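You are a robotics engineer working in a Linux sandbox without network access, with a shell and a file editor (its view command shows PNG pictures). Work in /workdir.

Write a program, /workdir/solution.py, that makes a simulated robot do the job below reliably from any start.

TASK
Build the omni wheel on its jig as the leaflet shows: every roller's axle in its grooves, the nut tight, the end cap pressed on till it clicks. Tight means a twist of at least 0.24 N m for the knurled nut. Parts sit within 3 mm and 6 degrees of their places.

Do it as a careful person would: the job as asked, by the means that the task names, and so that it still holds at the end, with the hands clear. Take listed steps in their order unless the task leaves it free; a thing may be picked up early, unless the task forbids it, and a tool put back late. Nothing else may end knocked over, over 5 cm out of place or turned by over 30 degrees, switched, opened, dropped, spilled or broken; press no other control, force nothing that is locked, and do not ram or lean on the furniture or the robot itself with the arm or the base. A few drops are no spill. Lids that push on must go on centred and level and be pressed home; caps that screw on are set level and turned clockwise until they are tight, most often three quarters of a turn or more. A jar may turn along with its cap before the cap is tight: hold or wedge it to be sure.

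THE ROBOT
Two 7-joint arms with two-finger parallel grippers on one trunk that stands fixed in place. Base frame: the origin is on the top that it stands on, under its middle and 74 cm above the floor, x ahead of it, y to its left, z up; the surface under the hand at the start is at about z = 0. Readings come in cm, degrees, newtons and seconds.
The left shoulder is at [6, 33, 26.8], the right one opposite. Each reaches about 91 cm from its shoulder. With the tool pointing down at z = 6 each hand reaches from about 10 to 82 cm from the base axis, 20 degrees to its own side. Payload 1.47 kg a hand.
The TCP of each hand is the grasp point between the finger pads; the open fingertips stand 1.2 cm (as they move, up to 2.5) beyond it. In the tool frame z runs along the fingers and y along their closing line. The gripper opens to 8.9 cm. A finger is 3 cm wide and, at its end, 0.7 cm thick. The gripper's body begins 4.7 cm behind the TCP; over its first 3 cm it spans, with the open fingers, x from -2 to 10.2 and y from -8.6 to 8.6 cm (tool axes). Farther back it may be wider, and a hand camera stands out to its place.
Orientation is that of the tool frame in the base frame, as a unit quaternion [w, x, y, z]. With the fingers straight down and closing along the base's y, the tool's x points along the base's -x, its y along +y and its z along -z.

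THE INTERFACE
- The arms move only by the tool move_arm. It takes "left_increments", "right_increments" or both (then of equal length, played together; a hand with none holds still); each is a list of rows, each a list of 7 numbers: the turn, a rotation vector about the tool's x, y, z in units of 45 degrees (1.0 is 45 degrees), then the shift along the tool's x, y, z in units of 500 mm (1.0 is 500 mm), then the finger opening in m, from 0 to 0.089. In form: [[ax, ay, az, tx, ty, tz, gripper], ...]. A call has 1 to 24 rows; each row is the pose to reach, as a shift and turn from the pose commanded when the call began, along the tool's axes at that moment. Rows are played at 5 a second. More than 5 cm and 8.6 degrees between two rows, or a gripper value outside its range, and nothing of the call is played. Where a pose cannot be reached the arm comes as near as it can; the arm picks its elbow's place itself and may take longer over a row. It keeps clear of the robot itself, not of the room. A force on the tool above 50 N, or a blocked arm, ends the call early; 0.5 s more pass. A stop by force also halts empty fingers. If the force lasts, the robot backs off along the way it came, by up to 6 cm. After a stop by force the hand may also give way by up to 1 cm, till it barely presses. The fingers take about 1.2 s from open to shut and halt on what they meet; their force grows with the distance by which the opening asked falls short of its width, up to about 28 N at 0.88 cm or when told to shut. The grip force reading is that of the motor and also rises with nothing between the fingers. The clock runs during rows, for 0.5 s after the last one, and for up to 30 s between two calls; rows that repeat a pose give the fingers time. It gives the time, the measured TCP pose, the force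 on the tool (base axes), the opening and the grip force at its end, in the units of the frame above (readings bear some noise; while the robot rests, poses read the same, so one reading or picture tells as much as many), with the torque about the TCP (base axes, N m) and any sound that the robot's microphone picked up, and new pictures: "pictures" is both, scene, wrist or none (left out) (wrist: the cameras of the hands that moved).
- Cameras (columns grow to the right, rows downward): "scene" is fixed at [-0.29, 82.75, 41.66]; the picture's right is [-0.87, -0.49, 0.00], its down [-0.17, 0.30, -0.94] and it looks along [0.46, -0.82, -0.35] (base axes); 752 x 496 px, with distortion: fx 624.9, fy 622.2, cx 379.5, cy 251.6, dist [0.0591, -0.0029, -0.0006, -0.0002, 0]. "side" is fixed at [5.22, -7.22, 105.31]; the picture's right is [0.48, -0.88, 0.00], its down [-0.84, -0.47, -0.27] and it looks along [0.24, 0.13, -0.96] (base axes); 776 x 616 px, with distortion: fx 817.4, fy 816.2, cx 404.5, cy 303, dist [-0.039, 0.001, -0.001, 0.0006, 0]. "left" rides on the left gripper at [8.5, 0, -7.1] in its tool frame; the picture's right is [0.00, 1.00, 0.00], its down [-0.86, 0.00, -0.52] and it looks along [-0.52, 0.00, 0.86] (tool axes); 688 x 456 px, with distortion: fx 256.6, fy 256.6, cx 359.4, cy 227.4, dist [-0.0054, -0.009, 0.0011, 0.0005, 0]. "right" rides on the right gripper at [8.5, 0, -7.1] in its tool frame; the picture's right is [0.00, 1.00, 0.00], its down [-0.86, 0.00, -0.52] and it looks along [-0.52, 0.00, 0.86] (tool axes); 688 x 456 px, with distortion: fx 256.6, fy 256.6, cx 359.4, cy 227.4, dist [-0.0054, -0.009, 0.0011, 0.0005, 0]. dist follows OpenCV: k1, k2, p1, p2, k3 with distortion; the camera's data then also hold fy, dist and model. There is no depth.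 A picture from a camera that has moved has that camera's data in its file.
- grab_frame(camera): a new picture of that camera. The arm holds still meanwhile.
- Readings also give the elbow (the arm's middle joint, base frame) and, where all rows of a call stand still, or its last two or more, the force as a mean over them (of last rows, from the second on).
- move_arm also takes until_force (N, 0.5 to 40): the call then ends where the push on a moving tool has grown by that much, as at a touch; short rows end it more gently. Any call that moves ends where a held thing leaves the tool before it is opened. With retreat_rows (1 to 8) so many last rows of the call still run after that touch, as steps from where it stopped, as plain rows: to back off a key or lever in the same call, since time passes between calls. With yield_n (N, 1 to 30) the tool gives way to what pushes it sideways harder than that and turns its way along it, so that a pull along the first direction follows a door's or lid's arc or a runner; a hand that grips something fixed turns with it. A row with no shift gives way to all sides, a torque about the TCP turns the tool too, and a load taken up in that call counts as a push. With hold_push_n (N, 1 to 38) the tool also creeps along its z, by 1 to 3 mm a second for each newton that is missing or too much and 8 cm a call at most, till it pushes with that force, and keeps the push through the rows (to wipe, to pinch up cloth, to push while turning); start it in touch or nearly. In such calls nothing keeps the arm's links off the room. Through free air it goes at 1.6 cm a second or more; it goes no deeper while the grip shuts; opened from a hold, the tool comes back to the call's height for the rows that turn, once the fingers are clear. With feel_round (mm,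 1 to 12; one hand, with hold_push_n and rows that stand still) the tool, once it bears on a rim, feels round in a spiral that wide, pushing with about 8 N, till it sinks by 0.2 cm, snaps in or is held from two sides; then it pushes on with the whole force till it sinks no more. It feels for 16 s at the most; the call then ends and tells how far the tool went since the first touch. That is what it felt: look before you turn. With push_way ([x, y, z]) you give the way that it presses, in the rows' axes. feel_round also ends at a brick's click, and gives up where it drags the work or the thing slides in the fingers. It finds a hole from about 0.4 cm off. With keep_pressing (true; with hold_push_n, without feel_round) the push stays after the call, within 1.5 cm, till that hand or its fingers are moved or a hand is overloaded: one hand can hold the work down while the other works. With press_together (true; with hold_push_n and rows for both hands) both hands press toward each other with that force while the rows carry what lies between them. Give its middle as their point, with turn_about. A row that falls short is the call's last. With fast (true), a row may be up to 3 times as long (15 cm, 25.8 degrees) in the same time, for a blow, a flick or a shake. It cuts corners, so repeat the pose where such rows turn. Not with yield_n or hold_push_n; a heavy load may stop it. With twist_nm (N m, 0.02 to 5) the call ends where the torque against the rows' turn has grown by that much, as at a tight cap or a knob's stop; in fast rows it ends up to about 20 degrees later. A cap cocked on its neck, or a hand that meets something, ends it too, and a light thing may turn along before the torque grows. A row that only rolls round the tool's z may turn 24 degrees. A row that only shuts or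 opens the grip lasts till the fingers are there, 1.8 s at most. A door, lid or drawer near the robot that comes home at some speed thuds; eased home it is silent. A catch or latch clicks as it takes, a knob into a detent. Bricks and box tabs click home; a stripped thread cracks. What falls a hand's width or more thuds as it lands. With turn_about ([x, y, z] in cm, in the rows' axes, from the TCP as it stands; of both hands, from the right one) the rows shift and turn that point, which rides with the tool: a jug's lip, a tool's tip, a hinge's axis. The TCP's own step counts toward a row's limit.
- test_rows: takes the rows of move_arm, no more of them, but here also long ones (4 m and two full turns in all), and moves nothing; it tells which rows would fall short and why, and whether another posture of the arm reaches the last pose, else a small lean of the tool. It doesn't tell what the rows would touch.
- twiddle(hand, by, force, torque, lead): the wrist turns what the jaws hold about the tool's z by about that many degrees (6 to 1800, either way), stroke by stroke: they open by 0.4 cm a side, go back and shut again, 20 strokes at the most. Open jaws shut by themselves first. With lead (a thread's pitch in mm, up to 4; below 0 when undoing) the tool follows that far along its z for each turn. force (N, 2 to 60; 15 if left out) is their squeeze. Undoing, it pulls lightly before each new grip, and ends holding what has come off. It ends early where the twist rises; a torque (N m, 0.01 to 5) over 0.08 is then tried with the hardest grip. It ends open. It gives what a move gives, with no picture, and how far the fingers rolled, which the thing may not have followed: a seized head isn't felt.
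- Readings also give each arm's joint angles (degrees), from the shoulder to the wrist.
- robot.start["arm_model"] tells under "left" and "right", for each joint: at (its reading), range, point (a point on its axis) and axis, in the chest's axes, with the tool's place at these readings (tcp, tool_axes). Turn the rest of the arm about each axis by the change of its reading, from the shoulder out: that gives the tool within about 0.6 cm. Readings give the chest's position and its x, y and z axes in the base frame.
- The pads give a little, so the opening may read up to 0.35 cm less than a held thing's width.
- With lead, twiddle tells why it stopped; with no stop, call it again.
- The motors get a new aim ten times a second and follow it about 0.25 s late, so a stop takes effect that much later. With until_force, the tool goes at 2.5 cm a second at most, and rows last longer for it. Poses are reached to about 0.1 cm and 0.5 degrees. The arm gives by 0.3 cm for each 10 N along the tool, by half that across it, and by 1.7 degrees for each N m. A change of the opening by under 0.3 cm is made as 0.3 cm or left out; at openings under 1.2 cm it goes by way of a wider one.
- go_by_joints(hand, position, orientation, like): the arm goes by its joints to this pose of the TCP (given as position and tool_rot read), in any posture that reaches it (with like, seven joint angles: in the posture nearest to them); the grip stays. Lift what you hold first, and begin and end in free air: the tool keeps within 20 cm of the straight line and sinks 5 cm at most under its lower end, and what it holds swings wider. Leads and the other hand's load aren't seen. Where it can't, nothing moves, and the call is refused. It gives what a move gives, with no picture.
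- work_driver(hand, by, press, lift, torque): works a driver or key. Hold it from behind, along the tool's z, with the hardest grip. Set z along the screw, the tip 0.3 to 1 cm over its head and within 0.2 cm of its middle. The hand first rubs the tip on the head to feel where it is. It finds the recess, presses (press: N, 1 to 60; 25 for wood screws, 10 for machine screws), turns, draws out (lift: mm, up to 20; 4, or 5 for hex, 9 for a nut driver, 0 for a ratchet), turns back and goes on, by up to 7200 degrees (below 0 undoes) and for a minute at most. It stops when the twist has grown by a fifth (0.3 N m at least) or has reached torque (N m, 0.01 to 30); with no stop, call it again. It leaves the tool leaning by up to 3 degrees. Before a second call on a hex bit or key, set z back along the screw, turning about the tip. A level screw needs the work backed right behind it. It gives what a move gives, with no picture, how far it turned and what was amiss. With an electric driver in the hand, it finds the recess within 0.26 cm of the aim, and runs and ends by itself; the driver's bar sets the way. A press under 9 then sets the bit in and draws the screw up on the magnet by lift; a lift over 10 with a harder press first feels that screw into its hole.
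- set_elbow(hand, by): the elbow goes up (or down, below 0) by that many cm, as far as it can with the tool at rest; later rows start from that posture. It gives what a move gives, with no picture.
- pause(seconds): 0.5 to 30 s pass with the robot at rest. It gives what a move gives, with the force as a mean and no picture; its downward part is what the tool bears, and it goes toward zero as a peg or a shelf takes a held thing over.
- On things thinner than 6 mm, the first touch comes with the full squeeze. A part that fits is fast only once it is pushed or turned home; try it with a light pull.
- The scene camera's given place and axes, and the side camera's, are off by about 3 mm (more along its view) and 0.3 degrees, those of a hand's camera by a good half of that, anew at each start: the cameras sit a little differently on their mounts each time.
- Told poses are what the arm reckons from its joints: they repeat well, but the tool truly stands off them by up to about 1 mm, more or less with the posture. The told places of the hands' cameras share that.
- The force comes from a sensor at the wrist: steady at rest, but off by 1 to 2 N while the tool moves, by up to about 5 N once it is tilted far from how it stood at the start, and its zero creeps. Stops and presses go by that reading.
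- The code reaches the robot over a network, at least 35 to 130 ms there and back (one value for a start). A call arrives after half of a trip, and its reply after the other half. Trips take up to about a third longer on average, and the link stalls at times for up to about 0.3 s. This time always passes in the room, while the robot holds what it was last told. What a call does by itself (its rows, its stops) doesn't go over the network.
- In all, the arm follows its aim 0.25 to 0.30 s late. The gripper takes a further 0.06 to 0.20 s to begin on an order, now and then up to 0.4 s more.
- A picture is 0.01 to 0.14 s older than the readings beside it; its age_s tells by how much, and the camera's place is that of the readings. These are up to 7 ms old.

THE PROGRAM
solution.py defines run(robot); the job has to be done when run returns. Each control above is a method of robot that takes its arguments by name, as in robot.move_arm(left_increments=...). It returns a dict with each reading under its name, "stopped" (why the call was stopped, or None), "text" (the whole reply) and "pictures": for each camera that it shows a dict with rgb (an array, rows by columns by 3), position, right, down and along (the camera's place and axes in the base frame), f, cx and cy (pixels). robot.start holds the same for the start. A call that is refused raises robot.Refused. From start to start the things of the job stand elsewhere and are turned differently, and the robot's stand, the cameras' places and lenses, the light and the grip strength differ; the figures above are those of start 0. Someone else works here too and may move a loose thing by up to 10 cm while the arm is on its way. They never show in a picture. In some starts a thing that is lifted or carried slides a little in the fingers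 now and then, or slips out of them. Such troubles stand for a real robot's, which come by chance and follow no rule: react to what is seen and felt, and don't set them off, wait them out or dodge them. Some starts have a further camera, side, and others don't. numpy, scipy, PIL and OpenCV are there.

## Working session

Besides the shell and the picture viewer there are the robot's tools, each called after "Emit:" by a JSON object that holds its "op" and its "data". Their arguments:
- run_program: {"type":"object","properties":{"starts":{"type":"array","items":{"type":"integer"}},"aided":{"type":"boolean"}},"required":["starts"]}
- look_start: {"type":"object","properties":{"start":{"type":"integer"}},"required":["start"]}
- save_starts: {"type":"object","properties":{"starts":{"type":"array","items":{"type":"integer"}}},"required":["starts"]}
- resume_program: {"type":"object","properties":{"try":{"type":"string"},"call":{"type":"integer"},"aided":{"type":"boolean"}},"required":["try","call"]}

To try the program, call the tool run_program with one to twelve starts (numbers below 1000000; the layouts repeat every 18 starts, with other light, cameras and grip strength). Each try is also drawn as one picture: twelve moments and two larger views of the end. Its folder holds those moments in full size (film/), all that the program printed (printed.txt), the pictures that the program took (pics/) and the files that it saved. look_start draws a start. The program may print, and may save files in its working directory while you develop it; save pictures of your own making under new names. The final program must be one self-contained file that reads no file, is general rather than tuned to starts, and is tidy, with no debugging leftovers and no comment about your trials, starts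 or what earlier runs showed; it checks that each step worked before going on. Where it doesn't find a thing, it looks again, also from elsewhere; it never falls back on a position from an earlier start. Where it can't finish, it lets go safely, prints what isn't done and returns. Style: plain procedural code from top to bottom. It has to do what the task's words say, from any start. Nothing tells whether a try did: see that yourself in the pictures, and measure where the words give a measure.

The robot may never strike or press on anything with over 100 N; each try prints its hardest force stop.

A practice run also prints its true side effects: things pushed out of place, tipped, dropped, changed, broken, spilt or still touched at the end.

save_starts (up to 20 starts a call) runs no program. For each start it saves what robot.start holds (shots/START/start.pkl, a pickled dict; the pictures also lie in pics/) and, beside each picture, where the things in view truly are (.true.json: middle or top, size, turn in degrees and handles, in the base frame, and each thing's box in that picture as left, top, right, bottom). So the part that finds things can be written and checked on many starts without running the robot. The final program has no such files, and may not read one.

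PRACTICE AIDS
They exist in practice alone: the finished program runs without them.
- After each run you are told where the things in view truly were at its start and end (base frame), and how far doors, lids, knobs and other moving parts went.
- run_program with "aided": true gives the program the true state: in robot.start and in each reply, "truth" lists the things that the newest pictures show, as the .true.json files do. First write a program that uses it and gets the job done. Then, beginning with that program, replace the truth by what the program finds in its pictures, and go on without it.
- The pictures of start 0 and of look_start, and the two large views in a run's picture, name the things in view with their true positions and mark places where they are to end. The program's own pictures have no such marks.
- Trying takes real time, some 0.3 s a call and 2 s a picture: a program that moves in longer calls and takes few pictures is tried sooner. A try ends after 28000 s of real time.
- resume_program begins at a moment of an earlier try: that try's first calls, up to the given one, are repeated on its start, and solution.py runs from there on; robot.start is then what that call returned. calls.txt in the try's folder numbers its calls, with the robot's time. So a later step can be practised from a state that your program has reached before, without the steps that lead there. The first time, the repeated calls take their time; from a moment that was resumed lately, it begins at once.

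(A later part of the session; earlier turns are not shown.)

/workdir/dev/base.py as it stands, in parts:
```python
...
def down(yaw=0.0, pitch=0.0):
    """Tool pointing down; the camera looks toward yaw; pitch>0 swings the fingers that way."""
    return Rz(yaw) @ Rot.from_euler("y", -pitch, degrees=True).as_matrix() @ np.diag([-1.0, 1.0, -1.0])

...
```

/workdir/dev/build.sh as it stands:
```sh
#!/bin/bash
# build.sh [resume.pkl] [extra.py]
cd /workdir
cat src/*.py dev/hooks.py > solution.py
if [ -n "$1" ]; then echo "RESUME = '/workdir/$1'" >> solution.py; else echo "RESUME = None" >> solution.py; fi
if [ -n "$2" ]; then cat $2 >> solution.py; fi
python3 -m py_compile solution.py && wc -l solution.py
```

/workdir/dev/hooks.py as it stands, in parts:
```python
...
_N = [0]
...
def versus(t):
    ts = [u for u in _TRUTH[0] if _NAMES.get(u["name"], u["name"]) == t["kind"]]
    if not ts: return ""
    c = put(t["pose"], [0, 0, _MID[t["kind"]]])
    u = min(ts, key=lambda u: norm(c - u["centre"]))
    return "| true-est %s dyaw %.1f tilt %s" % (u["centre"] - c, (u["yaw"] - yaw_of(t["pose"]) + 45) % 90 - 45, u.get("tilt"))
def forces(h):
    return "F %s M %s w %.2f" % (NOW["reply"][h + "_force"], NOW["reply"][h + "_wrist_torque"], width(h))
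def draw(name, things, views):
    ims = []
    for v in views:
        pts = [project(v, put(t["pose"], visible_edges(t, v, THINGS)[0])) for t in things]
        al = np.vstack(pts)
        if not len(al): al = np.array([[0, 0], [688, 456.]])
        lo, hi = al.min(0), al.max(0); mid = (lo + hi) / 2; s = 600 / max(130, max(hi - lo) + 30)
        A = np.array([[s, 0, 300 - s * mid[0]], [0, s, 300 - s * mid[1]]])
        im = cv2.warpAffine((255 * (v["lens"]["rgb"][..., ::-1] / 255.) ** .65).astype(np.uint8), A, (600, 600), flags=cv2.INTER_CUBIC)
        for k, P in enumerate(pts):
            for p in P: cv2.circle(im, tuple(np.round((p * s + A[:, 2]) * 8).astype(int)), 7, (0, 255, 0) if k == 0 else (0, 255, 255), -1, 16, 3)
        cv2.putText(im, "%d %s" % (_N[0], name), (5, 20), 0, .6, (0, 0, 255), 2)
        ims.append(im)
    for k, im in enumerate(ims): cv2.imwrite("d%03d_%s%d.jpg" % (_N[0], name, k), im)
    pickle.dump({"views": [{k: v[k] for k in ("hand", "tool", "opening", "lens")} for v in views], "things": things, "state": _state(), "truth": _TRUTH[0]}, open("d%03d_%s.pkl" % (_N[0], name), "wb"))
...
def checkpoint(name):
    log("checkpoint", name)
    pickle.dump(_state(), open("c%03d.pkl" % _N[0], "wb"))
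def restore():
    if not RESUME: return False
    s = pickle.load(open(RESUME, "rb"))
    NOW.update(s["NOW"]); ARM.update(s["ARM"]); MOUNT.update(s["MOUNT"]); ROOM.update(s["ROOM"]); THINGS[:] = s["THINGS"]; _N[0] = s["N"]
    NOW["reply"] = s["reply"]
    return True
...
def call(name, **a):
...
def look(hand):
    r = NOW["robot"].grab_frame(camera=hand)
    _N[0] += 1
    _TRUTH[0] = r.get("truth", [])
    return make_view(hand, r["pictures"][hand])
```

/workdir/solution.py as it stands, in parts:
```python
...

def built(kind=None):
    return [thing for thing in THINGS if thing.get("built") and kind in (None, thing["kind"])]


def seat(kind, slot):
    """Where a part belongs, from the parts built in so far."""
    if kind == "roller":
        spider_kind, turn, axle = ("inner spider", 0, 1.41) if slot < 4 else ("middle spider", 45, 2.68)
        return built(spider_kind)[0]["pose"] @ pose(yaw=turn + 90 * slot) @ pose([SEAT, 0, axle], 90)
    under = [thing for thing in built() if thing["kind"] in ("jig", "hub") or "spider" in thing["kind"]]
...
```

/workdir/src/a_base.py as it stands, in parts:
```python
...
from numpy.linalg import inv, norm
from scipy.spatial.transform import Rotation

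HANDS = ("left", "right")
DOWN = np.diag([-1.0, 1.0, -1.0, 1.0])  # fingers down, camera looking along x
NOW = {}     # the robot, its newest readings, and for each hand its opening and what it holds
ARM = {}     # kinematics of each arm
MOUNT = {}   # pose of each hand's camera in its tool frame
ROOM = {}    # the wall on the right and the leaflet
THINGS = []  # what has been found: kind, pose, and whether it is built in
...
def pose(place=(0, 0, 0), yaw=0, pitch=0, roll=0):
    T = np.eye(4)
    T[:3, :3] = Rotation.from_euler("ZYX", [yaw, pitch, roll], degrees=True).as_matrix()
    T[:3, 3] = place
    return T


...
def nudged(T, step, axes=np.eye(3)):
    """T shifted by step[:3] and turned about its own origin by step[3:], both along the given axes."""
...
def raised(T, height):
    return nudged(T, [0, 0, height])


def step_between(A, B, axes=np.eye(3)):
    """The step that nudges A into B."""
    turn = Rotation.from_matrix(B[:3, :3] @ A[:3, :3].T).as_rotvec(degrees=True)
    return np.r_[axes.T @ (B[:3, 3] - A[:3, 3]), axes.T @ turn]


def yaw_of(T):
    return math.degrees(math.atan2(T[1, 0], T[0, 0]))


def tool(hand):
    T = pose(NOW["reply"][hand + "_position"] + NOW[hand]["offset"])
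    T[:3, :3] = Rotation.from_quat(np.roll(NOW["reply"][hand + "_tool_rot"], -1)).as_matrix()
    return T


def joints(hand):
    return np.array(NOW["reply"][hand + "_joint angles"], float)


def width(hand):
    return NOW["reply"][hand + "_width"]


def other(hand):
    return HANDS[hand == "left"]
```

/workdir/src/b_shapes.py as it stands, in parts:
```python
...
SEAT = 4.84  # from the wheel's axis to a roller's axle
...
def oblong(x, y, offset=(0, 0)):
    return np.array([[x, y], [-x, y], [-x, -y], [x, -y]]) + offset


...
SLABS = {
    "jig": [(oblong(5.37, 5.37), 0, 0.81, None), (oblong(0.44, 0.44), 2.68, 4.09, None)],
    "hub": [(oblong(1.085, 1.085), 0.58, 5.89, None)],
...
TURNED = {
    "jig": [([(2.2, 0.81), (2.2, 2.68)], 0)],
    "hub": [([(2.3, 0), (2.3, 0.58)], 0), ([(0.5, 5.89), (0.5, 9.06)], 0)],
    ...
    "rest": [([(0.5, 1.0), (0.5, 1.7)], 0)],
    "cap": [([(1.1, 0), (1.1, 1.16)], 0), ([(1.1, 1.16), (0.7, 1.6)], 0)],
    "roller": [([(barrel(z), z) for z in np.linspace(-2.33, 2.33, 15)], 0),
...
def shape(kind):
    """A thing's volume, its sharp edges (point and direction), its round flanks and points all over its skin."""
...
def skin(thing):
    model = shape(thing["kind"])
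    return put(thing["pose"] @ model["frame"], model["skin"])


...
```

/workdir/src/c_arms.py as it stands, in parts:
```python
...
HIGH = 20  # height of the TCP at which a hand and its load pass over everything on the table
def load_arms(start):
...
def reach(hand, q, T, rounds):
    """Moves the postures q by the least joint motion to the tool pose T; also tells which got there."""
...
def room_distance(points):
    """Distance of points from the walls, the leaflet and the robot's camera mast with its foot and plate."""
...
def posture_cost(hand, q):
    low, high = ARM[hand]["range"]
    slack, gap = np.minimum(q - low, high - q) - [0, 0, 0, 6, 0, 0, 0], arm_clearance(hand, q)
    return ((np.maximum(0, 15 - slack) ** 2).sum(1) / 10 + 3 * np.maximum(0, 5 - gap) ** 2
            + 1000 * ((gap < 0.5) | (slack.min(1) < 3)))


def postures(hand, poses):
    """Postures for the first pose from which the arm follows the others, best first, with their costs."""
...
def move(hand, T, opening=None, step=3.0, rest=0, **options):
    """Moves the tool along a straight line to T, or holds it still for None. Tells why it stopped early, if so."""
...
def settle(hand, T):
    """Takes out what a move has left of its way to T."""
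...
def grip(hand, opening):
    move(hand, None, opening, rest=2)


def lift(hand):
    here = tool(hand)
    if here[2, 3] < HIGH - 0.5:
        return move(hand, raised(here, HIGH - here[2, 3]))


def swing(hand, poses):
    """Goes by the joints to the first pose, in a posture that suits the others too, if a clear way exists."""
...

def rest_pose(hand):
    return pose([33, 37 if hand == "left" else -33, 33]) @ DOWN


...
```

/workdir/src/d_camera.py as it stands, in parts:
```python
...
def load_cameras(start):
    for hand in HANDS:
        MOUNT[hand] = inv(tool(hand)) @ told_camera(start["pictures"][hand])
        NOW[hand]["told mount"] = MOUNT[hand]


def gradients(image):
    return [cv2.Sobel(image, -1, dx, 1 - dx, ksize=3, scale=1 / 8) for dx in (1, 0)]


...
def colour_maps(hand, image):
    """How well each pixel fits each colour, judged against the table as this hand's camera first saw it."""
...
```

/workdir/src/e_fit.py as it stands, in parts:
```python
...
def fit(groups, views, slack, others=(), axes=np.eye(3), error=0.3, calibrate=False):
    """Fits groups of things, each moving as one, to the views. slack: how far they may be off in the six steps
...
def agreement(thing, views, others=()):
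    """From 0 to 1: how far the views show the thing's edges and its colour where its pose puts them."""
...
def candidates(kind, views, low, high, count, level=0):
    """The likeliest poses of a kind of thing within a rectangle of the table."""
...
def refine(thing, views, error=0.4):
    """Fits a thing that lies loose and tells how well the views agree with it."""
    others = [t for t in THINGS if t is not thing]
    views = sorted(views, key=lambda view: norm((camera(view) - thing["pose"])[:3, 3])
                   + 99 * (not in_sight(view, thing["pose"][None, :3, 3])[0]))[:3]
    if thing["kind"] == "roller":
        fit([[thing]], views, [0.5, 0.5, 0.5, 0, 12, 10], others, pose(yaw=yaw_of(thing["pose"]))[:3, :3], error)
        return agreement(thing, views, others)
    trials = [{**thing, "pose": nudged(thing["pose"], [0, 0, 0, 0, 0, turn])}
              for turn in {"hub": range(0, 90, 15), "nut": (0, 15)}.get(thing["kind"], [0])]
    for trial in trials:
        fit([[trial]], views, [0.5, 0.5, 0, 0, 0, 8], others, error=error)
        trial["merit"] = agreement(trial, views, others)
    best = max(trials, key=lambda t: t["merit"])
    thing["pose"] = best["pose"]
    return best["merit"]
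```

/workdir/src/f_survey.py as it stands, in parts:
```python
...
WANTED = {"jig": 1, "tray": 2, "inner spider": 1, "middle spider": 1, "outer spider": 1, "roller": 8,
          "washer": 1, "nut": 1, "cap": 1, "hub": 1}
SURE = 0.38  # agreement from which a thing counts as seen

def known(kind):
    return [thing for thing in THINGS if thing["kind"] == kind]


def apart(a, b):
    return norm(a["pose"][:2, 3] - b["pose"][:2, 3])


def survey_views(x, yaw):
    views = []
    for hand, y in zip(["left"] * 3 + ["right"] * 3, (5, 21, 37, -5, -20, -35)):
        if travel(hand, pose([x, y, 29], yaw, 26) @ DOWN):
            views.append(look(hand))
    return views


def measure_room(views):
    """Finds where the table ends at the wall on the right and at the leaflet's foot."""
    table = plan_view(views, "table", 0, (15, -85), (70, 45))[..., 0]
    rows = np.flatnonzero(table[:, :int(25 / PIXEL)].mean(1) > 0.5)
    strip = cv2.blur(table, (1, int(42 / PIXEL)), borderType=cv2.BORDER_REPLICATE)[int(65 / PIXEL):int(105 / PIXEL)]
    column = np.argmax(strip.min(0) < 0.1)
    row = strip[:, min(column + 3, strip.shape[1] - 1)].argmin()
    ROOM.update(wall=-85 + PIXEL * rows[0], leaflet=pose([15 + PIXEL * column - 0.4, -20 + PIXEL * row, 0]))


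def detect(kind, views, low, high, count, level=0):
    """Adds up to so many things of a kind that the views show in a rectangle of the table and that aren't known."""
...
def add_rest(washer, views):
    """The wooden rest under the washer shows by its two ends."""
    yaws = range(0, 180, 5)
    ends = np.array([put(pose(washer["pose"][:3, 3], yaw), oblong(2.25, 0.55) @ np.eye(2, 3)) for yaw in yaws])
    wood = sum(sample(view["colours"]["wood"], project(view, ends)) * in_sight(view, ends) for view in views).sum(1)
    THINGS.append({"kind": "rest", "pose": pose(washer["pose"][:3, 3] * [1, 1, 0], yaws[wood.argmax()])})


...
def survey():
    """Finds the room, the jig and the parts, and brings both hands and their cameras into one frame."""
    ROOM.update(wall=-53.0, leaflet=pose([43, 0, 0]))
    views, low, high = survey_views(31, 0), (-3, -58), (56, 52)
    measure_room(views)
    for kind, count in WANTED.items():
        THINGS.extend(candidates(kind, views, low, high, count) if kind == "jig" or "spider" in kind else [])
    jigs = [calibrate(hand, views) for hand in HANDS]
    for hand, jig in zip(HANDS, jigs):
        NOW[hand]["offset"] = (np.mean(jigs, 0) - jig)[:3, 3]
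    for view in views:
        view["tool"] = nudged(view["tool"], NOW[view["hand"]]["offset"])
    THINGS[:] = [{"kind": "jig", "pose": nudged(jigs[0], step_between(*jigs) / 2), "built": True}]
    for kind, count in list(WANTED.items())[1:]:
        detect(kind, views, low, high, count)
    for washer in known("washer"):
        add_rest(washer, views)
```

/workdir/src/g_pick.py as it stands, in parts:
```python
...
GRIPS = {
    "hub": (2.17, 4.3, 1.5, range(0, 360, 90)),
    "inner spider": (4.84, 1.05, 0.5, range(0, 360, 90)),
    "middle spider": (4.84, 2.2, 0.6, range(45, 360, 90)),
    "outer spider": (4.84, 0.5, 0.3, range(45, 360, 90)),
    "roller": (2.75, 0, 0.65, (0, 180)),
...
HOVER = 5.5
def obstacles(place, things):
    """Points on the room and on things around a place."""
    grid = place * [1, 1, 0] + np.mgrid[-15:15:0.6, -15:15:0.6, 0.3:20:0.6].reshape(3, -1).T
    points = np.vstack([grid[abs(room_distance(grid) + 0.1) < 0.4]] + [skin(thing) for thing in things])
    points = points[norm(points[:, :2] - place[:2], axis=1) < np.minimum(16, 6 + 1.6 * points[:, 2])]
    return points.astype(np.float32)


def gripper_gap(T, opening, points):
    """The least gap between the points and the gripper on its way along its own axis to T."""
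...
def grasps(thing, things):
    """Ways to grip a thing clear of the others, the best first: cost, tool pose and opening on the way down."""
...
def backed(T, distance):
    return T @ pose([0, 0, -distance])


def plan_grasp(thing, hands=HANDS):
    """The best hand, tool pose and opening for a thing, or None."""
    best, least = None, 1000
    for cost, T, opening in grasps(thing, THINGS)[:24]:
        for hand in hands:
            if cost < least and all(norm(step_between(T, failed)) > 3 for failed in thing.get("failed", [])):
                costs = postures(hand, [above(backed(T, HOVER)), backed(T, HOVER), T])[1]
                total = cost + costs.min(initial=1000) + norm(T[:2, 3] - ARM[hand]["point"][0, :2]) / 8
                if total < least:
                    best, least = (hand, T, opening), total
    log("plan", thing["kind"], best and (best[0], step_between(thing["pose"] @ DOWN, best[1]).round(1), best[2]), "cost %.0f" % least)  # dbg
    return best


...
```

```bash
cd /workdir && python3 - <<'EOF'
import re
def sub(path, old, new, count=1):
    s=open(path).read()
    assert old in s, (path, old[:60])
    open(path,'w').write(s.replace(old,new,count))
s=open('src/c_arms.py').read()
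i=s.index('def rest_pose(hand):')
s=s[:i]+'''def rest_pose(hand, high):
    return pose([30, 33 if hand == "left" else -33, 66], 0, -40) @ DOWN if high else pose(
        [33, 37 if hand == "left" else -33, 33]) @ DOWN


def resting(hand, high):
    return norm(tool(hand)[:3, 3] - rest_pose(hand, high)[:3, 3]) < 2


def park(hand, high=False):
    if not resting(hand, high):
        lift(hand)
        if not swing(hand, [rest_pose(hand, high)]):
            log("park: no direct way", hand, high, joints(hand))  # dbg
            swing(hand, [rest_pose(hand, not high)]) or move(hand, raised(tool(hand), 12))
            swing(hand, [rest_pose(hand, high)])


def above(T):
    return raised(T, max(0, HIGH - T[2, 3]))


def travel(hand, *poses):
    """Brings the tool over the table to above the first pose, ready to go on through all of them."""
    poses = [above(poses[0]), *poses]
    if not len(postures(hand, poses)[0]):
        return False
    if not resting(other(hand), True):
        park(other(hand))
    lift(hand)
    for make_room in (None, (other(hand), True), (hand, False)):
        if make_room:
            log("travel: making room", hand, make_room, joints(hand))  # dbg
            park(*make_room)
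        if swing(hand, poses):
            return norm(step_between(tool(hand), poses[0])[:3]) < 1
    return False


'''
open('src/c_arms.py','w').write(s)

sub('src/b_shapes.py','''    "cap": [([(1.1, 0)''','''    "wheel": [([(6.3, 3.3), (6.3, 9.2)], 0), ([(1.8, 9.2), (1.8, 12.2)], 0)],
    "cap": [([(1.1, 0)''')
sub('src/b_shapes.py','(oblong(0.44, 0.44), 2.68, 4.09, None)','(oblong(0.44, 0.44), 2.75, 4.15, None)')
sub('src/b_shapes.py','(2.2, 2.68)]','(2.2, 2.75)]')

s=open('src/f_survey.py').read()
old=s[s.index('def survey_views'):s.index('def measure_room')]
s=s.replace(old,'''def survey_views(x, yaw, near=None):
    """Looks down on the table from a row of places: all six, or the three nearest to a given y."""
    stations = list(zip(["left"] * 3 + ["right"] * 3, (5, 21, 37, -5, -20, -35)))
    if near is not None:
        stations = [s for s in stations if s in sorted(stations, key=lambda s: abs(s[1] - near))[:3]]
    return [look(hand) for hand, y in stations if travel(hand, pose([x, y, 29], yaw, 26) @ DOWN)]


''')
s=s.replace('''views, low, high = survey_views(31, 0), (-3, -58), (56, 52)
''','''views = survey_views(31, 0)
''').replace('candidates(kind, views, low, high, count) if kind == "jig"','candidates(kind, views, *TABLE, count) if kind == "jig"').replace('''        detect(kind, views, low, high, count)
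    for washer in known("washer"):
        add_rest(washer, views)
''','''        detect(kind, views, *TABLE, count)
    for washer in known("washer"):
        add_rest(washer, views)


def search(kind, near=None):
    """Looks for the missing things of a kind, first around a place, then all over the table from several sides."""
    for x, yaw, place in [(31, 0, near)] * (near is not None) + [(31, 0, None), (22, 0, None), (20, 180, None)]:
        views = survey_views(x, yaw, None if place is None else place[1])
        draw("search", [], views)  # dbg
        area = TABLE if place is None else (place[:2] - 16, place[:2] + 16)
        if views and detect(kind, views, *area, WANTED[kind] - len(known(kind))):
            return True
    return False
''').replace('SURE = 0.38 ','TABLE = (-3, -58), (56, 52)\nSURE = 0.38 ')
open('src/f_survey.py','w').write(s)

s=open('src/e_fit.py').read()
s=s.replace('{"hub": range(0, 90, 15), "nut": (0, 15)}','{"hub": range(-45, 45, 15), "nut": (0, 15)}')
open('src/e_fit.py','w').write(s)

s=open('src/g_pick.py').read()
s=s[:s.index('def plan_grasp')]+'''def plan_grasp(thing, things):
    """The best way to a thing among others: cost, hand, tool pose and opening."""
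    best = (1000, None, None, None)
    for cost, T, opening in grasps(thing, things)[:24]:
        for hand in HANDS:
            if cost < best[0] and all(norm(step_between(T, failed)) > 3 for failed in thing.get("failed", [])):
                costs = postures(hand, [above(backed(T, HOVER)), backed(T, HOVER), T])[1]
                total = cost + costs.min(initial=1000) + norm(T[:2, 3] - ARM[hand]["point"][0, :2]) / 8
                if total < best[0]:
                    best = (total, hand, T, opening)
    log("plan", thing["kind"], describe(thing), "cost %.0f" % best[0], best[1], best[1] and (step_between(thing["pose"] @ DOWN, best[2]).round(1), round(best[3], 2)))  # dbg
    return best


def clear_to_go(hand, T):
    """Whether the arm can go straight on to T with the gripper clear of everything."""
    q, ok = reach(hand, joints(hand)[None], T, 10)
    points = obstacles(T[:3, 3], THINGS)
    return ok[0] and posture_cost(hand, q)[0] < 100 and all(
        gripper_gap(nudged(T, share * step_between(T, tool(hand))), NOW[hand]["opening"], points) > 1 for share in (0, 0.3, 0.6))


def side_look(hand):
    """A second look from a little to one side."""
    for x, y in ((-5, 5), (-5, -5), (-7, 0), (0, 6), (0, -6)):
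        aside = tool(hand) @ pose([x, y, -1.5])
        if clear_to_go(hand, aside) and not move(hand, aside):
            return [look(hand)]
    return []


def forget(thing):
    THINGS[:] = [t for t in THINGS if t is not thing]


def find_again(thing):
    log("LOST", thing["kind"], describe(thing))  # dbg
    forget(thing)
    return search(thing["kind"], thing["pose"][:3, 3])


def holds(hand):
    return bool(NOW[hand]["thing"]) and abs(width(hand) - GRIPS[NOW[hand]["thing"]["kind"]][0] + 0.1) < 0.4


def let_go(hand, play=0.6):
    """Opens the fingers a little and draws the hand back."""
    grip(hand, min(8.9, max(width(hand), GRIPS[NOW[hand]["thing"]["kind"]][0]) + play))
    NOW[hand]["thing"] = None
    move(hand, backed(tool(hand), 2), step=0.5)
    move(hand, raised(tool(hand), 4))


def pick(thing, plan):
    """Looks at a thing closely, grips it and lifts it. Tells whether the hand has it."""
    _, hand, T, opening = plan
    kind, before = thing["kind"], thing["pose"]
    grasp, failed = inv(before) @ T, thing.setdefault("failed", [])
    if not travel(hand, backed(T, HOVER), T) or move(hand, backed(T, HOVER), opening):
        failed.append(T)
        return False
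    views = side_look(hand) if kind in ("roller", "hub") else []
    if views:
        move(hand, backed(T, HOVER))
    views.append(look(hand))
    was = describe(thing)  # dbg
    merit = refine(thing, views, 0.3)
    log("pick", was, "->", describe(thing), "merit %.2f" % merit, versus(thing))  # dbg
    draw("pick", [thing], views)  # dbg
    if merit < SURE:
        find_again(thing)
        return False
    change = step_between(before, thing["pose"])
    if norm(change[:3]) > 0.6 or abs(change[5]) > 16:
        return False
    T = thing["pose"] @ grasp
    move(hand, backed(T, 2.5))
    if not move(hand, T, step=0.3, until_force=5) or norm(step_between(tool(hand), T)[:3]) < 0.3:
        settle(hand, T)
        grip(hand, max(1.25, GRIPS[kind][0] - 1.1))
    log("gripped", forces(hand), NOW["reply"][hand + "_gripper_force"], step_between(T, tool(hand)))  # dbg
    NOW[hand].update(thing=thing, held=inv(grasp) @ nudged(np.eye(4), np.zeros(3)))
    if not holds(hand):
        failed.append(T)
        let_go(hand)
        return False
    failed.clear()
    move(hand, backed(tool(hand), 3), step=1)
    lift(hand)
    return True


def check_grip(hand, view):
    """Measures how the part sits in the fingers and tells how well the view agrees."""
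    thing = NOW[hand]["thing"]
    thing["pose"] = view["tool"] @ NOW[hand]["held"]
    slack = [0.2, 0.05, 0.05, 0.5, 0.7, 1.5] if thing["kind"] in ("roller", "nut", "cap", "washer") else [0.2, 0.1, 0.1, 0.5, 2, 1]
    fit([[thing]], [view], slack, built(), view["tool"][:3, :3], 0.25)
    merit, held = agreement(thing, [view], built()), inv(view["tool"]) @ thing["pose"]
    log("  grip", step_between(NOW[hand]["held"], held), "merit %.2f" % merit, versus(thing))  # dbg
    NOW[hand]["held"] = held
    return merit


def best_turn(hand, target, leans, height):
    """Of the held part's poses that look alike at the target, the one that suits the arm and leaves the gripper
    most room when the part is a given height above it: cost, room and turn."""
    thing, held = NOW[hand]["thing"], NOW[hand]["held"]
    if thing["kind"] == "roller":
        roll = math.degrees(math.atan2(-held[2, 1], -held[2, 2]))
        turns = [(abs(lean - leans[0]) / 2, pose(roll=lean) @ pose(yaw=flip) @ pose(roll=roll))
                 for lean in leans for flip in (0, 180)]
    else:
        turns = [(0, pose(yaw=yaw)) for yaw in range(0, 360, 45 if thing["kind"] in ("washer", "nut", "cap") else 90)]
    options, points = [], obstacles(target[:3, 3], [t for t in THINGS if t is not thing])
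    for cost, turn in turns:
        T = target @ turn @ inv(held)
        gap = gripper_gap(raised(T, height), width(hand) + 0.6, points)
        costs = postures(hand, [above(T), raised(T, 6), T])[1]
        options.append((cost + costs.min(initial=1000) + 100 * max(0, 0.5 - gap) ** 2, gap, turn))
    log("  turns", [(round(o[0]), round(float(o[1]), 2)) for o in options])  # dbg
    return min(options, key=lambda option: option[0])


def finished_wheel():
    return {"kind": "wheel", "pose": known("jig")[0]["pose"]}


def free_spots(hand):
    """Places on the table with room all round for the held part, the best first."""
    thing = NOW[hand]["thing"]
    spots = np.mgrid[16:50:1.5, -42:42:1.5, 8:9].reshape(3, -1).T
    points = np.vstack([skin(t)[::7, :2] for t in [*THINGS, finished_wheel()] if t is not thing])
    room = cKDTree(points).query(spots[:, :2])[0] - norm(shape(thing["kind"])["high"]).clip(0, 6) * (0.3 if thing["kind"] == "hub" else 0.9)
    room = np.minimum(room, room_distance(spots) - 7)
    spots[:, 2] = 1.39 * (thing["kind"] == "roller")
    from_wheel = norm(spots[:, :2] - finished_wheel()["pose"][:2, 3], axis=1)
    cost = 4 * np.maximum(0, 4 - room) ** 2 + np.maximum(0, 15 - from_wheel) ** 2 + norm(spots[:, :2] - [30, 12 if hand == "left" else -12], axis=1)
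    return spots[np.argsort(cost)[:40:4]]


def set_down(hand):
    """Puts the held part down on a free spot of the table."""
    thing = NOW[hand]["thing"]
    for spot, yaw in itertools.product(free_spots(hand), (0, 90) if thing["kind"] == "roller" else [0]):
        cost, _, turn = best_turn(hand, pose(spot, yaw), [0], 0)
        target = pose(spot, yaw) @ turn
        if cost < 300 and travel(hand, target @ inv(NOW[hand]["held"])):
            move(hand, raised(target @ inv(NOW[hand]["held"]), 3))
            if holds(hand):
                view = look(hand)
                check_grip(hand, view)
                draw("aside", [thing], [view])  # dbg
                move(hand, raised(target @ inv(NOW[hand]["held"]), 0.7), step=0.5, until_force=6)
                move(hand, raised(target @ inv(NOW[hand]["held"]), -0.5), step=0.08, until_force=3)
                log("  set down", step_between(target, tool(hand) @ NOW[hand]["held"]), forces(hand))  # dbg
            thing["pose"] = target
            let_go(hand)
            return True
    return False


'''
s=s.replace('held=inv(grasp) @ nudged(np.eye(4), np.zeros(3))','held=inv(grasp)')
open('src/g_pick.py','w').write(s)
sub('src/a_base.py','from scipy.spatial.transform import Rotation','from scipy.spatial import cKDTree\nfrom scipy.spatial.transform import Rotation')
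sub('src/f_survey.py','def apart(a, b):','''def built(kind=None):
    return [thing for thing in THINGS if thing.get("built") and kind in (None, thing["kind"])]


def loose(kind=None):
    return [thing for thing in THINGS if not thing.get("built") and thing["kind"] in ([kind] if kind else GRIPS)]


def apart(a, b):''')
EOF
cat > src/h_place.py <<'EOF'
# ---------------------------------------------------------------- building in

STUD_TOP = 11.85
# Height of each part when built in, height above that at which it first meets the wheel, and at which it is let go.
STACK = {"hub": (2.8, 1.35, 0), "inner spider": (3.38, 5.31, 1.3), "middle spider": (5.03, 3.66, 0),
         "outer spider": (7.95, 0.74, 0), "washer": (8.83, 3.02, 0.4), "nut": (9.23, 2.62, 2.0), "cap": (10.65, 1.2, 0)}


def seat(kind, slot):
    """Where a part belongs, from the jig and the parts built in so far."""
    if kind == "roller":
        spider_kind, turn, axle = ("inner spider", 0, 1.41) if slot < 4 else ("middle spider", 45, 2.68)
        return built(spider_kind)[0]["pose"] @ pose(yaw=turn + 90 * slot) @ pose([SEAT, 0, axle], 90)
    under = [thing for thing in built() if thing["kind"] in ("jig", "hub") or "spider" in thing["kind"]]
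    return pose([*under[0]["pose"][:2, 3], STACK[kind][0]], yaw_of(under[-1]["pose"]))


def check_wheel(view, kind):
    """Measures where the wheel stands as seen from this posture of the arm."""
    before = built()[0]["pose"]  # dbg
    fit([built()], [view], [0.1, 0.1, 0.02, 0, 0, 0.2], THINGS, error=0.2)
    log("  wheel", step_between(before, built()[0]["pose"]), [round(float(agreement(t, [view], THINGS)), 2) for t in built() if t["kind"] != "roller"])  # dbg
    if kind == "roller":
        spider_now = [thing for thing in built() if "spider" in thing["kind"]][-1]
        before = spider_now["pose"]  # dbg
        fit([[spider_now]], [view], [0.05, 0.05, 0.02, 0, 0, 1], THINGS, error=0.15)
        log("  spider", step_between(before, spider_now["pose"]))  # dbg


def downward(hand):
    return (tool(hand)[:3, :3].T @ [0, 0, -1]).tolist()


def push(hand, force=6):
    move(hand, None, rest=7, hold_push_n=force, push_way=downward(hand))


def wiggle(hand):
    """Turns and shifts the held part a very little to and fro while it presses down."""
    axes, rows = tool(hand)[:3, :3], []
    for phase in np.radians(np.arange(0, 1080, 45)):
        size = min(1, phase / 3, (6 * np.pi - 0.78 - phase) / 3)
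        turn, shift = [0, 0, 1.6 * size * math.sin(phase * 2 / 3)], 0.1 * size * np.array([math.cos(phase), math.sin(phase), 0])
        rows.append([*(turn @ axes / 45), *(shift @ axes / 50), NOW[hand]["opening"] / 100])
    call("move_arm", **{hand + "_increments": np.array(rows).tolist()}, hold_push_n=5, push_way=downward(hand))


def feel(hand):
    move(hand, None, rest=3, hold_push_n=8, feel_round=3, push_way=downward(hand))


def lower_in(hand, entry, bottom):
    """Lowers the held part past the height at which it meets the wheel to the bottom, working it past what it catches on."""
    def height():
        return (tool(hand) @ NOW[hand]["held"])[2, 3]

    remedies = [push, wiggle, feel, push, wiggle, feel]
    for _ in range(12):
        slow = height() > entry - 0.3 or height() < bottom + 1.5
        goal = bottom - 0.15 if height() < bottom + 1.8 else entry - 0.6 if slow else bottom + 1.2
        stopped = move(hand, raised(tool(hand), goal - height()), step=0.08 if slow else 0.25, until_force=4 if slow else 6)
        log("  lowered to %.2f" % (height() - bottom), bool(stopped), forces(hand))  # dbg
        if stopped and height() > bottom + 0.22 and remedies and holds(hand):
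            name = remedies[0].__name__  # dbg
            remedies.pop(0)(hand)
            log("  %s to %.2f" % (name, height() - bottom), forces(hand))  # dbg
        elif stopped:
            break
        if height() < bottom + 0.22:
            break
    return holds(hand) and height() < bottom + 0.3


def line_up(hand, slot):
    """Brings the held part just over its seat, correcting by sight on the way. Gives its turn in the seat, or None."""
    thing = NOW[hand]["thing"]
    kind = thing["kind"]
    bottom, entry, release = (0, 1.15, 0) if kind == "roller" else STACK[kind]

    def aim(height):
        return raised(seat(kind, slot) @ turn @ inv(NOW[hand]["held"]), height)

    cost, gap, turn = best_turn(hand, seat(kind, slot), (24, 32) if slot < 4 else (14, 22), release)
    log("insert", kind, slot, "cost %.0f gap %.2f" % (cost, gap))  # dbg
    if cost > 500 or (kind == "roller" and gap < 0) or not travel(hand, aim(0)):
        return None
    clear = 4 if kind == "roller" else entry + 2 if kind == "hub" else STUD_TOP + 1.5 - bottom
    for height in (clear, entry + 0.6):
        if not holds(hand) or move(hand, aim(height), step=2 if height == clear else 0.5, until_force=8):
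            return None
        view = look(hand)
        merit = check_grip(hand, view)
        check_wheel(view, kind)
        draw("insert", [thing] + built(), [view])  # dbg
        if merit < SURE:
            return None
        move(hand, aim(height))
    settle(hand, aim(entry + 0.3))
    log("  miss", step_between(tool(hand), aim(entry + 0.3)))  # dbg
    return turn


def check_seat(hand, thing):
    """Looks whether a part that has been let go lies in its seat; if not, it counts as loose where it is seen."""
    views, target = [look(hand)] + side_look(hand), thing["pose"]
    fit([built()], views, [0.1, 0.1, 0.05, 0, 0, 0.2], THINGS, error=0.2)
    axes = pose(yaw=yaw_of(target))[:3, :3]
    fit([[thing]], views, [0.2, 0.2, 0.3, 0 if thing["kind"] == "roller" else 2, 2, 3], THINGS, axes, 0.3)
    miss, merit = step_between(target, thing["pose"], axes), agreement(thing, views, THINGS)
    log("  placed", miss, "merit %.2f" % merit, versus(thing))  # dbg
    draw("placed", [thing] + built(), views)  # dbg
    if merit < SURE:
        find_again(thing)
    elif abs(miss[:3]).max() < 0.27 and abs(miss[3:5]).max() < 3:
        thing.update(built=True, pose=nudged(target, miss * [0, 0, 0, 0, 0, 1], axes))
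        forget(thing)
        THINGS.append(thing)
    return bool(thing.get("built"))


def build_in(hand, slot):
    """Puts the held part into the wheel and tells whether it is in."""
    thing = NOW[hand]["thing"]
    kind = thing["kind"]
    _, entry, release = (0, 1.15, 0) if kind == "roller" else STACK[kind]
    for _ in range(3):
        turn = line_up(hand, slot)
        if turn is None:
            break
        if kind in ("nut", "cap"):
            checkpoint("over_" + kind)  # dbg
            return screw_on(hand) if kind == "nut" else press_on(hand)
        target = seat(kind, slot) @ turn
        if lower_in(hand, target[2, 3] + entry, target[2, 3] + release):
            thing["pose"] = target
            let_go(hand)
            return check_seat(hand, thing)
        lift(hand)
    lift(hand)
    if holds(hand):
        set_down(hand)
    else:
        NOW[hand]["thing"] = None
        find_again(thing)
    return False


EOF
cat > src/i_finish.py <<'EOF'
def screw_on(hand):
    raise SystemExit


def press_on(hand):
    raise SystemExit


EOF
cat > src/z_run.py <<'EOF'
# ---------------------------------------------------------------- the job

ORDER = [("hub", 0), ("inner spider", 0), *[("roller", k) for k in range(4)], ("middle spider", 0),
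         *[("roller", k) for k in range(4, 8)], ("outer spider", 0), ("washer", 0), ("nut", 0), ("cap", 0)]


def in_the_way(thing):
    """Whether a loose part would lie under the wheel, or so near to it that it could hardly be gripped."""
    wheel = finished_wheel()
    if thing["kind"] == "hub" or apart(thing, wheel) > 17:
        return False
    if norm(skin(thing)[:, :2] - wheel["pose"][:2, 3], axis=1).min() < 6.7:
        return True
    fixed = [t for t in THINGS if t["kind"] not in GRIPS]
    with_wheel, without = [min([way[0] for way in grasps(thing, things)], default=99) for things in (fixed + [wheel], fixed)]
    log("in the way?", thing["kind"], describe(thing), with_wheel, without)  # dbg
    return with_wheel > without + 20


def take_one(things):
    """Picks up whichever of the things is easiest to get at. Gives the hand that has it, or None."""
    plans = []
    for thing in sorted(things, key=lambda t: apart(t, built()[0])):
        plans.append((plan_grasp(thing, THINGS), thing))
        if plans[-1][0][0] < 30:
            break
    plan, thing = min(plans, key=lambda option: option[0][0])
    return plan[1] if plan[1] and pick(thing, plan) else None


def clear_the_jig():
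    for _ in range(10):
        things = [thing for thing in loose() if in_the_way(thing)]
        if not things:
            break
        hand = take_one(things)
        if hand:
            set_down(hand)
        checkpoint("aside")  # dbg


def do_step(kind, slot):
    for _ in range(8):
        checkpoint("step%d" % len(built()))  # dbg
        if loose(kind) or search(kind):
            hand = take_one(loose(kind))
            if hand and build_in(hand, slot):
                return True
    return False


def run(robot):
    NOW.update(robot=robot, reply=robot.start)
    if not restore():
        for hand in HANDS:
            NOW[hand] = {"opening": 8.9, "offset": np.zeros(3), "thing": None}
        load_arms(robot.start)
        load_cameras(robot.start)
        survey()
        log([(t["kind"], describe(t)) for t in THINGS])  # dbg
        checkpoint("surveyed")  # dbg
    if len(built()) == 1:
        clear_the_jig()
    try:
        for kind, slot in ORDER[len(built()) - 1:]:
            if not do_step(kind, slot):
                print("failed at", kind)
                return
    except SystemExit:
        print("reached the nut")
EOF
python3 - <<'EOF'
s=open('/workdir/dev/hooks.py').read()
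s=s.replace("        al = np.vstack(pts)\n","        al = np.vstack(pts + [np.zeros((0, 2))])\n")
s=s.replace('"%d %s" % (_N[0], name)','"%d %s" % (_N[0], name)')
open('/workdir/dev/hooks.py','w').write(s)
EOF
dev/build.sh; cat > dev/t3.py <<'EOF'
from lib import *
def log(*a): print(*a)
def describe(t): return str(t['pose'][:3,3].round(1))
s=pickle.load(open('/workdir/runs/009_start0/c047.pkl','rb'))
NOW.update(s["NOW"]); ARM.update(s["ARM"]); MOUNT.update(s["MOUNT"]); ROOM.update(s["ROOM"]); THINGS[:] = s["THINGS"]; NOW['reply']=s['reply']
t0=time.time()
W=[t for t in loose() if in_the_way(t)]
print([(t['kind'],describe(t)) for t in W],time.time()-t0)
for t in W:
    p=plan_grasp(t,THINGS)
    NOW[p[1]].update(thing=t,held=inv(p[2])@t['pose'])
    sp=free_spots(p[1]);print(sp)
    print(best_turn(p[1],pose(sp[0]),[0],0)[:2],time.time()-t0)
EOF
cd dev && python3 t3.py
```

```text
1351 solution.pyTraceback (most recent call last):
  File "/workdir/dev/t3.py", line 7, in <module>
    W=[t for t in loose() if in_the_way(t)]
                             ~~~~~~~~~~^^^
  File "<string>", line 16, in in_the_way
NameError: name 'log' is not defined
```

```bash
cd /workdir && cat >> dev/lib.py <<'EOF'

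def log(*a): print(*a)
def describe(t):
    T = t["pose"]
    return "(%.2f %.2f %.2f y%.1f t%.1f)" % (*T[:3, 3], yaw_of(T), math.degrees(math.asin(np.clip(T[2, 0], -1, 1))) if t["kind"] == "roller" else math.degrees(math.acos(min(1, T[2, 2]))))
def versus(t): return ""
def draw(*a): pass
def checkpoint(*a): pass
def load_state(f):
    d=pickle.load(open(f if f.startswith('/') else '/workdir/runs/'+f,'rb')); s=d.get('state',d)
    NOW.update(s["NOW"]); ARM.update(s["ARM"]); MOUNT.update(s["MOUNT"]); ROOM.update(s["ROOM"]); THINGS[:] = s["THINGS"]; NOW['reply']=s['reply']
    views=[]
    for v in d.get('views',[]):
        image = cv2.GaussianBlur(v['lens']["rgb"].astype(np.float32) / 255, (0, 0), 0.7)
        views.append({**v,'image':image,'gradients':gradients(image),'colours':colour_maps(v['hand'],image)})
    return views,d.get('things'),d.get('truth')
EOF
cat > dev/t3.py <<'EOF'
from lib import *
load_state('009_start0/c047.pkl')
t0=time.time()
W=[t for t in loose() if in_the_way(t)]
print([(t['kind'],describe(t)) for t in W],time.time()-t0)
for t in W:
    p=plan_grasp(t,THINGS)
    NOW[p[1]].update(thing=t,held=inv(p[2])@t['pose'])
    sp=free_spots(p[1]);print(sp.tolist())
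    print(best_turn(p[1],pose(sp[0]),[0],0)[:2],time.time()-t0)
EOF
cd dev && python3 t3.py
```

```text
in the way? roller (45.36 1.15 1.29 y92.6 t2.2) 0.0 0.0
in the way? roller (22.83 18.22 1.29 y113.6 t13.9) 25.504348510468645 25.504348510468258
in the way? cap (31.38 -5.98 -0.00 y-0.0 t0.0) 0.0 0.0
[('roller', '(20.80 3.62 1.26 y160.0 t1.7)'), ('roller', '(31.78 12.90 1.30 y7.9 t1.3)')] 3.596982479095459
plan roller (20.80 3.62 1.26 y160.0 t1.7) cost 9 right (array([  0.1,  -0. ,   1.8,   5.1,  -1.9, 179.9]), 4.35)
[[28.0, -15.0, 1.39], [26.5, -13.5, 1.39], [25.0, -18.0, 1.39], [28.0, -12.0, 1.39], [25.0, -15.0, 1.39], [20.5, -21.0, 1.39], [20.5, -22.5, 1.39], [17.5, -21.0, 1.39], [17.5, -19.5, 1.39], [19.0, -25.5, 1.39]]
  turns [(9, 2.0), (10, 2.0)]
(np.float64(8.660274874375315), np.float64(2.0)) 4.299617052078247
plan roller (31.78 12.90 1.30 y7.9 t1.3) cost 50 right (array([ -0.1,   0.4,   1.8, -11.9,  -1.7,  -0.3]), 3.55)
[[28.0, -15.0, 1.39], [26.5, -13.5, 1.39], [25.0, -18.0, 1.39], [28.0, -12.0, 1.39], [25.0, -15.0, 1.39], [20.5, -21.0, 1.39], [20.5, -22.5, 1.39], [17.5, -21.0, 1.39], [17.5, -19.5, 1.39], [19.0, -25.5, 1.39]]
  turns [(10, 2.0), (9, 2.0)]
(np.float64(8.660274874375315), np.float64(2.0)) 5.533235549926758
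```

Emit:
{"op": "run_program", "data": {"starts": [0,8,13], "aided": true}}

```text
start 0: the program ran to its end; ended at 814 s after 494 calls; force stops 0; side effects: none; picture: runs/010_start0/film.png
truly, at the start (base frame, cm): drive hub middle [40.3, 11.0, 4.5], turned -108.0 degrees; inner spider middle [15.8, -6.8, 0.8], turned -14.0 degrees; middle spider middle [40.5, -10.9, 1.5], turned -90.0 degrees; outer spider middle [32.1, -28.8, 0.5], turned -17.0 degrees; clamp washer middle [43.6, 19.7, 1.2], turned -107.0 degrees; roller middle [24.8, 35.6, 2.0], turned -95.0 degrees; roller middle [22.8, 18.2, 1.5], turned 19.0 degrees; roller middle [5.7, 13.7, 1.4], turned 14.0 degrees; roller middle [45.3, 1.1, 1.4], turned 1.0 degrees; roller middle [31.8, 12.9, 1.4], turned 98.0 degrees; roller middle [35.5, 27.9, 2.0], turned -93.0 degrees; roller middle [35.2, 23.3, 2.0], turned -93.0 degrees; roller middle [20.7, 3.6, 1.4], turned 70.0 degrees; knurled nut middle [49.8, 32.0, 0.7], turned -73.0 degrees; end cap middle [31.4, -6.0, 0.8], turned -104.0 degrees; washer rest middle [43.6, 19.7, 0.9], turned -107.0 degrees
truly, at the end (base frame, cm): drive hub middle [29.0, 5.5, 7.3], turned -93.0 degrees; inner spider middle [29.0, 5.5, 4.2], turned -3.0 degrees; middle spider middle [29.0, 5.5, 6.5], turned -94.0 degrees; outer spider middle [32.1, -28.8, 0.5], turned -17.0 degrees; clamp washer middle [43.6, 19.7, 1.2], turned -107.0 degrees; roller middle [25.9, 9.3, 7.8], turned -49.0 degrees; roller middle [25.3, 2.4, 7.8], turned 41.0 degrees; roller middle [5.7, 13.7, 1.4], turned 14.0 degrees; roller middle [24.2, 5.8, 4.9], turned -3.0 degrees; roller middle [29.3, 10.3, 4.9], turned 87.0 degrees; roller middle [32.8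, 8.6, 7.8], turned -139.0 degrees; roller middle [28.7, 0.7, 4.9], turned -93.0 degrees; roller middle [33.9, 5.2, 4.9], turned 177.0 degrees; knurled nut middle [49.8, 32.0, 0.7], turned -73.0 degrees; end cap middle [31.4, -6.0, 0.8], turned -104.0 degrees
failed at roller

start 8: the program ran to its end; ended at 538 s after 291 calls; force stops 0; side effects: none; picture: runs/010_start8/film.png
truly, at the start (base frame, cm): drive hub middle [38.4, -0.5, 4.5], turned -89.0 degrees; inner spider middle [19.5, -25.0, 0.8], turned -45.0 degrees; middle spider middle [35.3, -24.2, 1.5], turned -88.0 degrees; outer spider middle [20.0, -44.1, 0.5], turned 20.0 degrees; clamp washer middle [38.7, 9.0, 1.2], turned -81.0 degrees; roller middle [21.9, 0.0, 1.4], turned 102.0 degrees; roller middle [8.2, 9.5, 1.4], turned -26.0 degrees; roller middle [9.4, -5.4, 1.4], turned 152.0 degrees; roller middle [7.0, -10.7, 1.4], turned -113.0 degrees; roller middle [30.6, 17.6, 2.0], turned -89.0 degrees; roller middle [38.2, -14.4, 1.4], turned 102.0 degrees; roller middle [30.1, 2.9, 1.9], turned -9.0 degrees; roller middle [10.4, -0.5, 1.4], turned -36.0 degrees; knurled nut middle [33.6, -6.9, 0.7], turned 21.0 degrees; end cap middle [39.9, -9.3, 0.8], turned -138.0 degrees; leaflet middle [53.0, -15.3, 13.3], turned -90.0 degrees
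truly, at the end (base frame, cm): drive hub middle [24.0, -9.5, 7.3], turned -91.0 degrees; inner spider middle [24.0, -9.6, 4.2], turned -1.0 degrees; middle spider middle [35.3, -24.2, 1.5], turned -88.0 degrees; outer spider middle [20.0, -44.1, 0.5], turned 20.0 degrees; clamp washer middle [38.7, 9.0, 1.2], turned -81.0 degrees; roller middle [21.9, 0.0, 1.4], turned 102.0 degrees; roller middle [13.1, 4.6, 1.4], turned 123.0 degrees; roller middle [9.2, -5.5, 1.4], turned 147.0 degrees; roller middle [19.1, -9.6, 4.9], turned 179.0 degrees; roller middle [30.7, 17.5, 2.0], turned -90.0 degrees; roller middle [24.1, -4.7, 4.9], turned 89.0 degrees; roller middle [30.1, 3.0, 1.9], turned -10.0 degrees; roller middle [10.5, -0.4, 1.4], turned -36.0 degrees; knurled nut middle [33.6, -6.9, 0.7], turned 21.0 degrees; end cap middle [39.9, -9.3, 0.8], turned -138.0 degrees; leaflet middle [53.0, -15.3, 13.3], turned -90.0 degrees
failed at roller

start 13: the program ran to its end; ended at 210 s after 107 calls; force stops 0; side effects: none; picture: runs/010_start13/film.png
truly, at the start (base frame, cm): drive hub middle [36.6, -0.7, 4.5], turned -62.0 degrees; inner spider middle [5.9, -16.6, 0.8], turned 46.0 degrees; middle spider middle [34.2, -14.2, 1.5], turned -91.0 degrees; outer spider middle [43.4, -31.9, 0.5], turned -126.0 degrees; clamp washer middle [39.1, 17.1, 1.2], turned -74.0 degrees; roller middle [21.0, 26.7, 2.0], turned -88.0 degrees; roller middle [21.2, 22.1, 2.0], turned -88.0 degrees; roller middle [12.2, 7.2, 1.4], turned -101.0 degrees; roller middle [21.5, 12.9, 2.0], turned -88.0 degrees; roller middle [30.9, 28.7, 2.0], turned -93.0 degrees; roller middle [9.0, 18.9, 1.4], turned 137.0 degrees; roller middle [16.0, 2.1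, 1.4], turned 91.0 degrees; roller middle [19.2, -12.1, 1.4], turned -87.0 degrees; knurled nut middle [40.2, 29.9, 0.7], turned -126.0 degrees; end cap middle [9.3, -2.9, 0.8], turned -63.0 degrees; washer rest middle [39.1, 17.1, 0.9], turned -74.0 degrees
truly, at the end (base frame, cm): drive hub middle [24.0, 0.5, 7.3], turned -1.0 degrees; inner spider middle [5.9, -16.6, 0.8], turned 46.0 degrees; middle spider middle [34.2, -14.2, 1.5], turned -91.0 degrees; outer spider middle [43.4, -31.9, 0.5], turned -126.0 degrees; clamp washer middle [39.1, 17.1, 1.2], turned -74.0 degrees; roller middle [21.0, 26.7, 2.0], turned -88.0 degrees; roller middle [21.2, 22.1, 2.0], turned -88.0 degrees; roller middle [12.2, 7.2, 1.4], turned -101.0 degrees; roller middle [21.5, 12.9, 2.0], turned -88.0 degrees; roller middle [30.9, 28.7, 2.0], turned -93.0 degrees; roller middle [9.0, 18.9, 1.4], turned 137.0 degrees; roller middle [30.9, -27.0, 1.4], turned 90.0 degrees; roller middle [19.2, -12.1, 1.4], turned -87.0 degrees; knurled nut middle [40.2, 29.9, 0.7], turned -126.0 degrees; end cap middle [9.3, -2.9, 0.8], turned -63.0 degrees; roller holder middle [30.5, 21.8, 1.1], turned -93.0 degrees
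failed at inner spider
```

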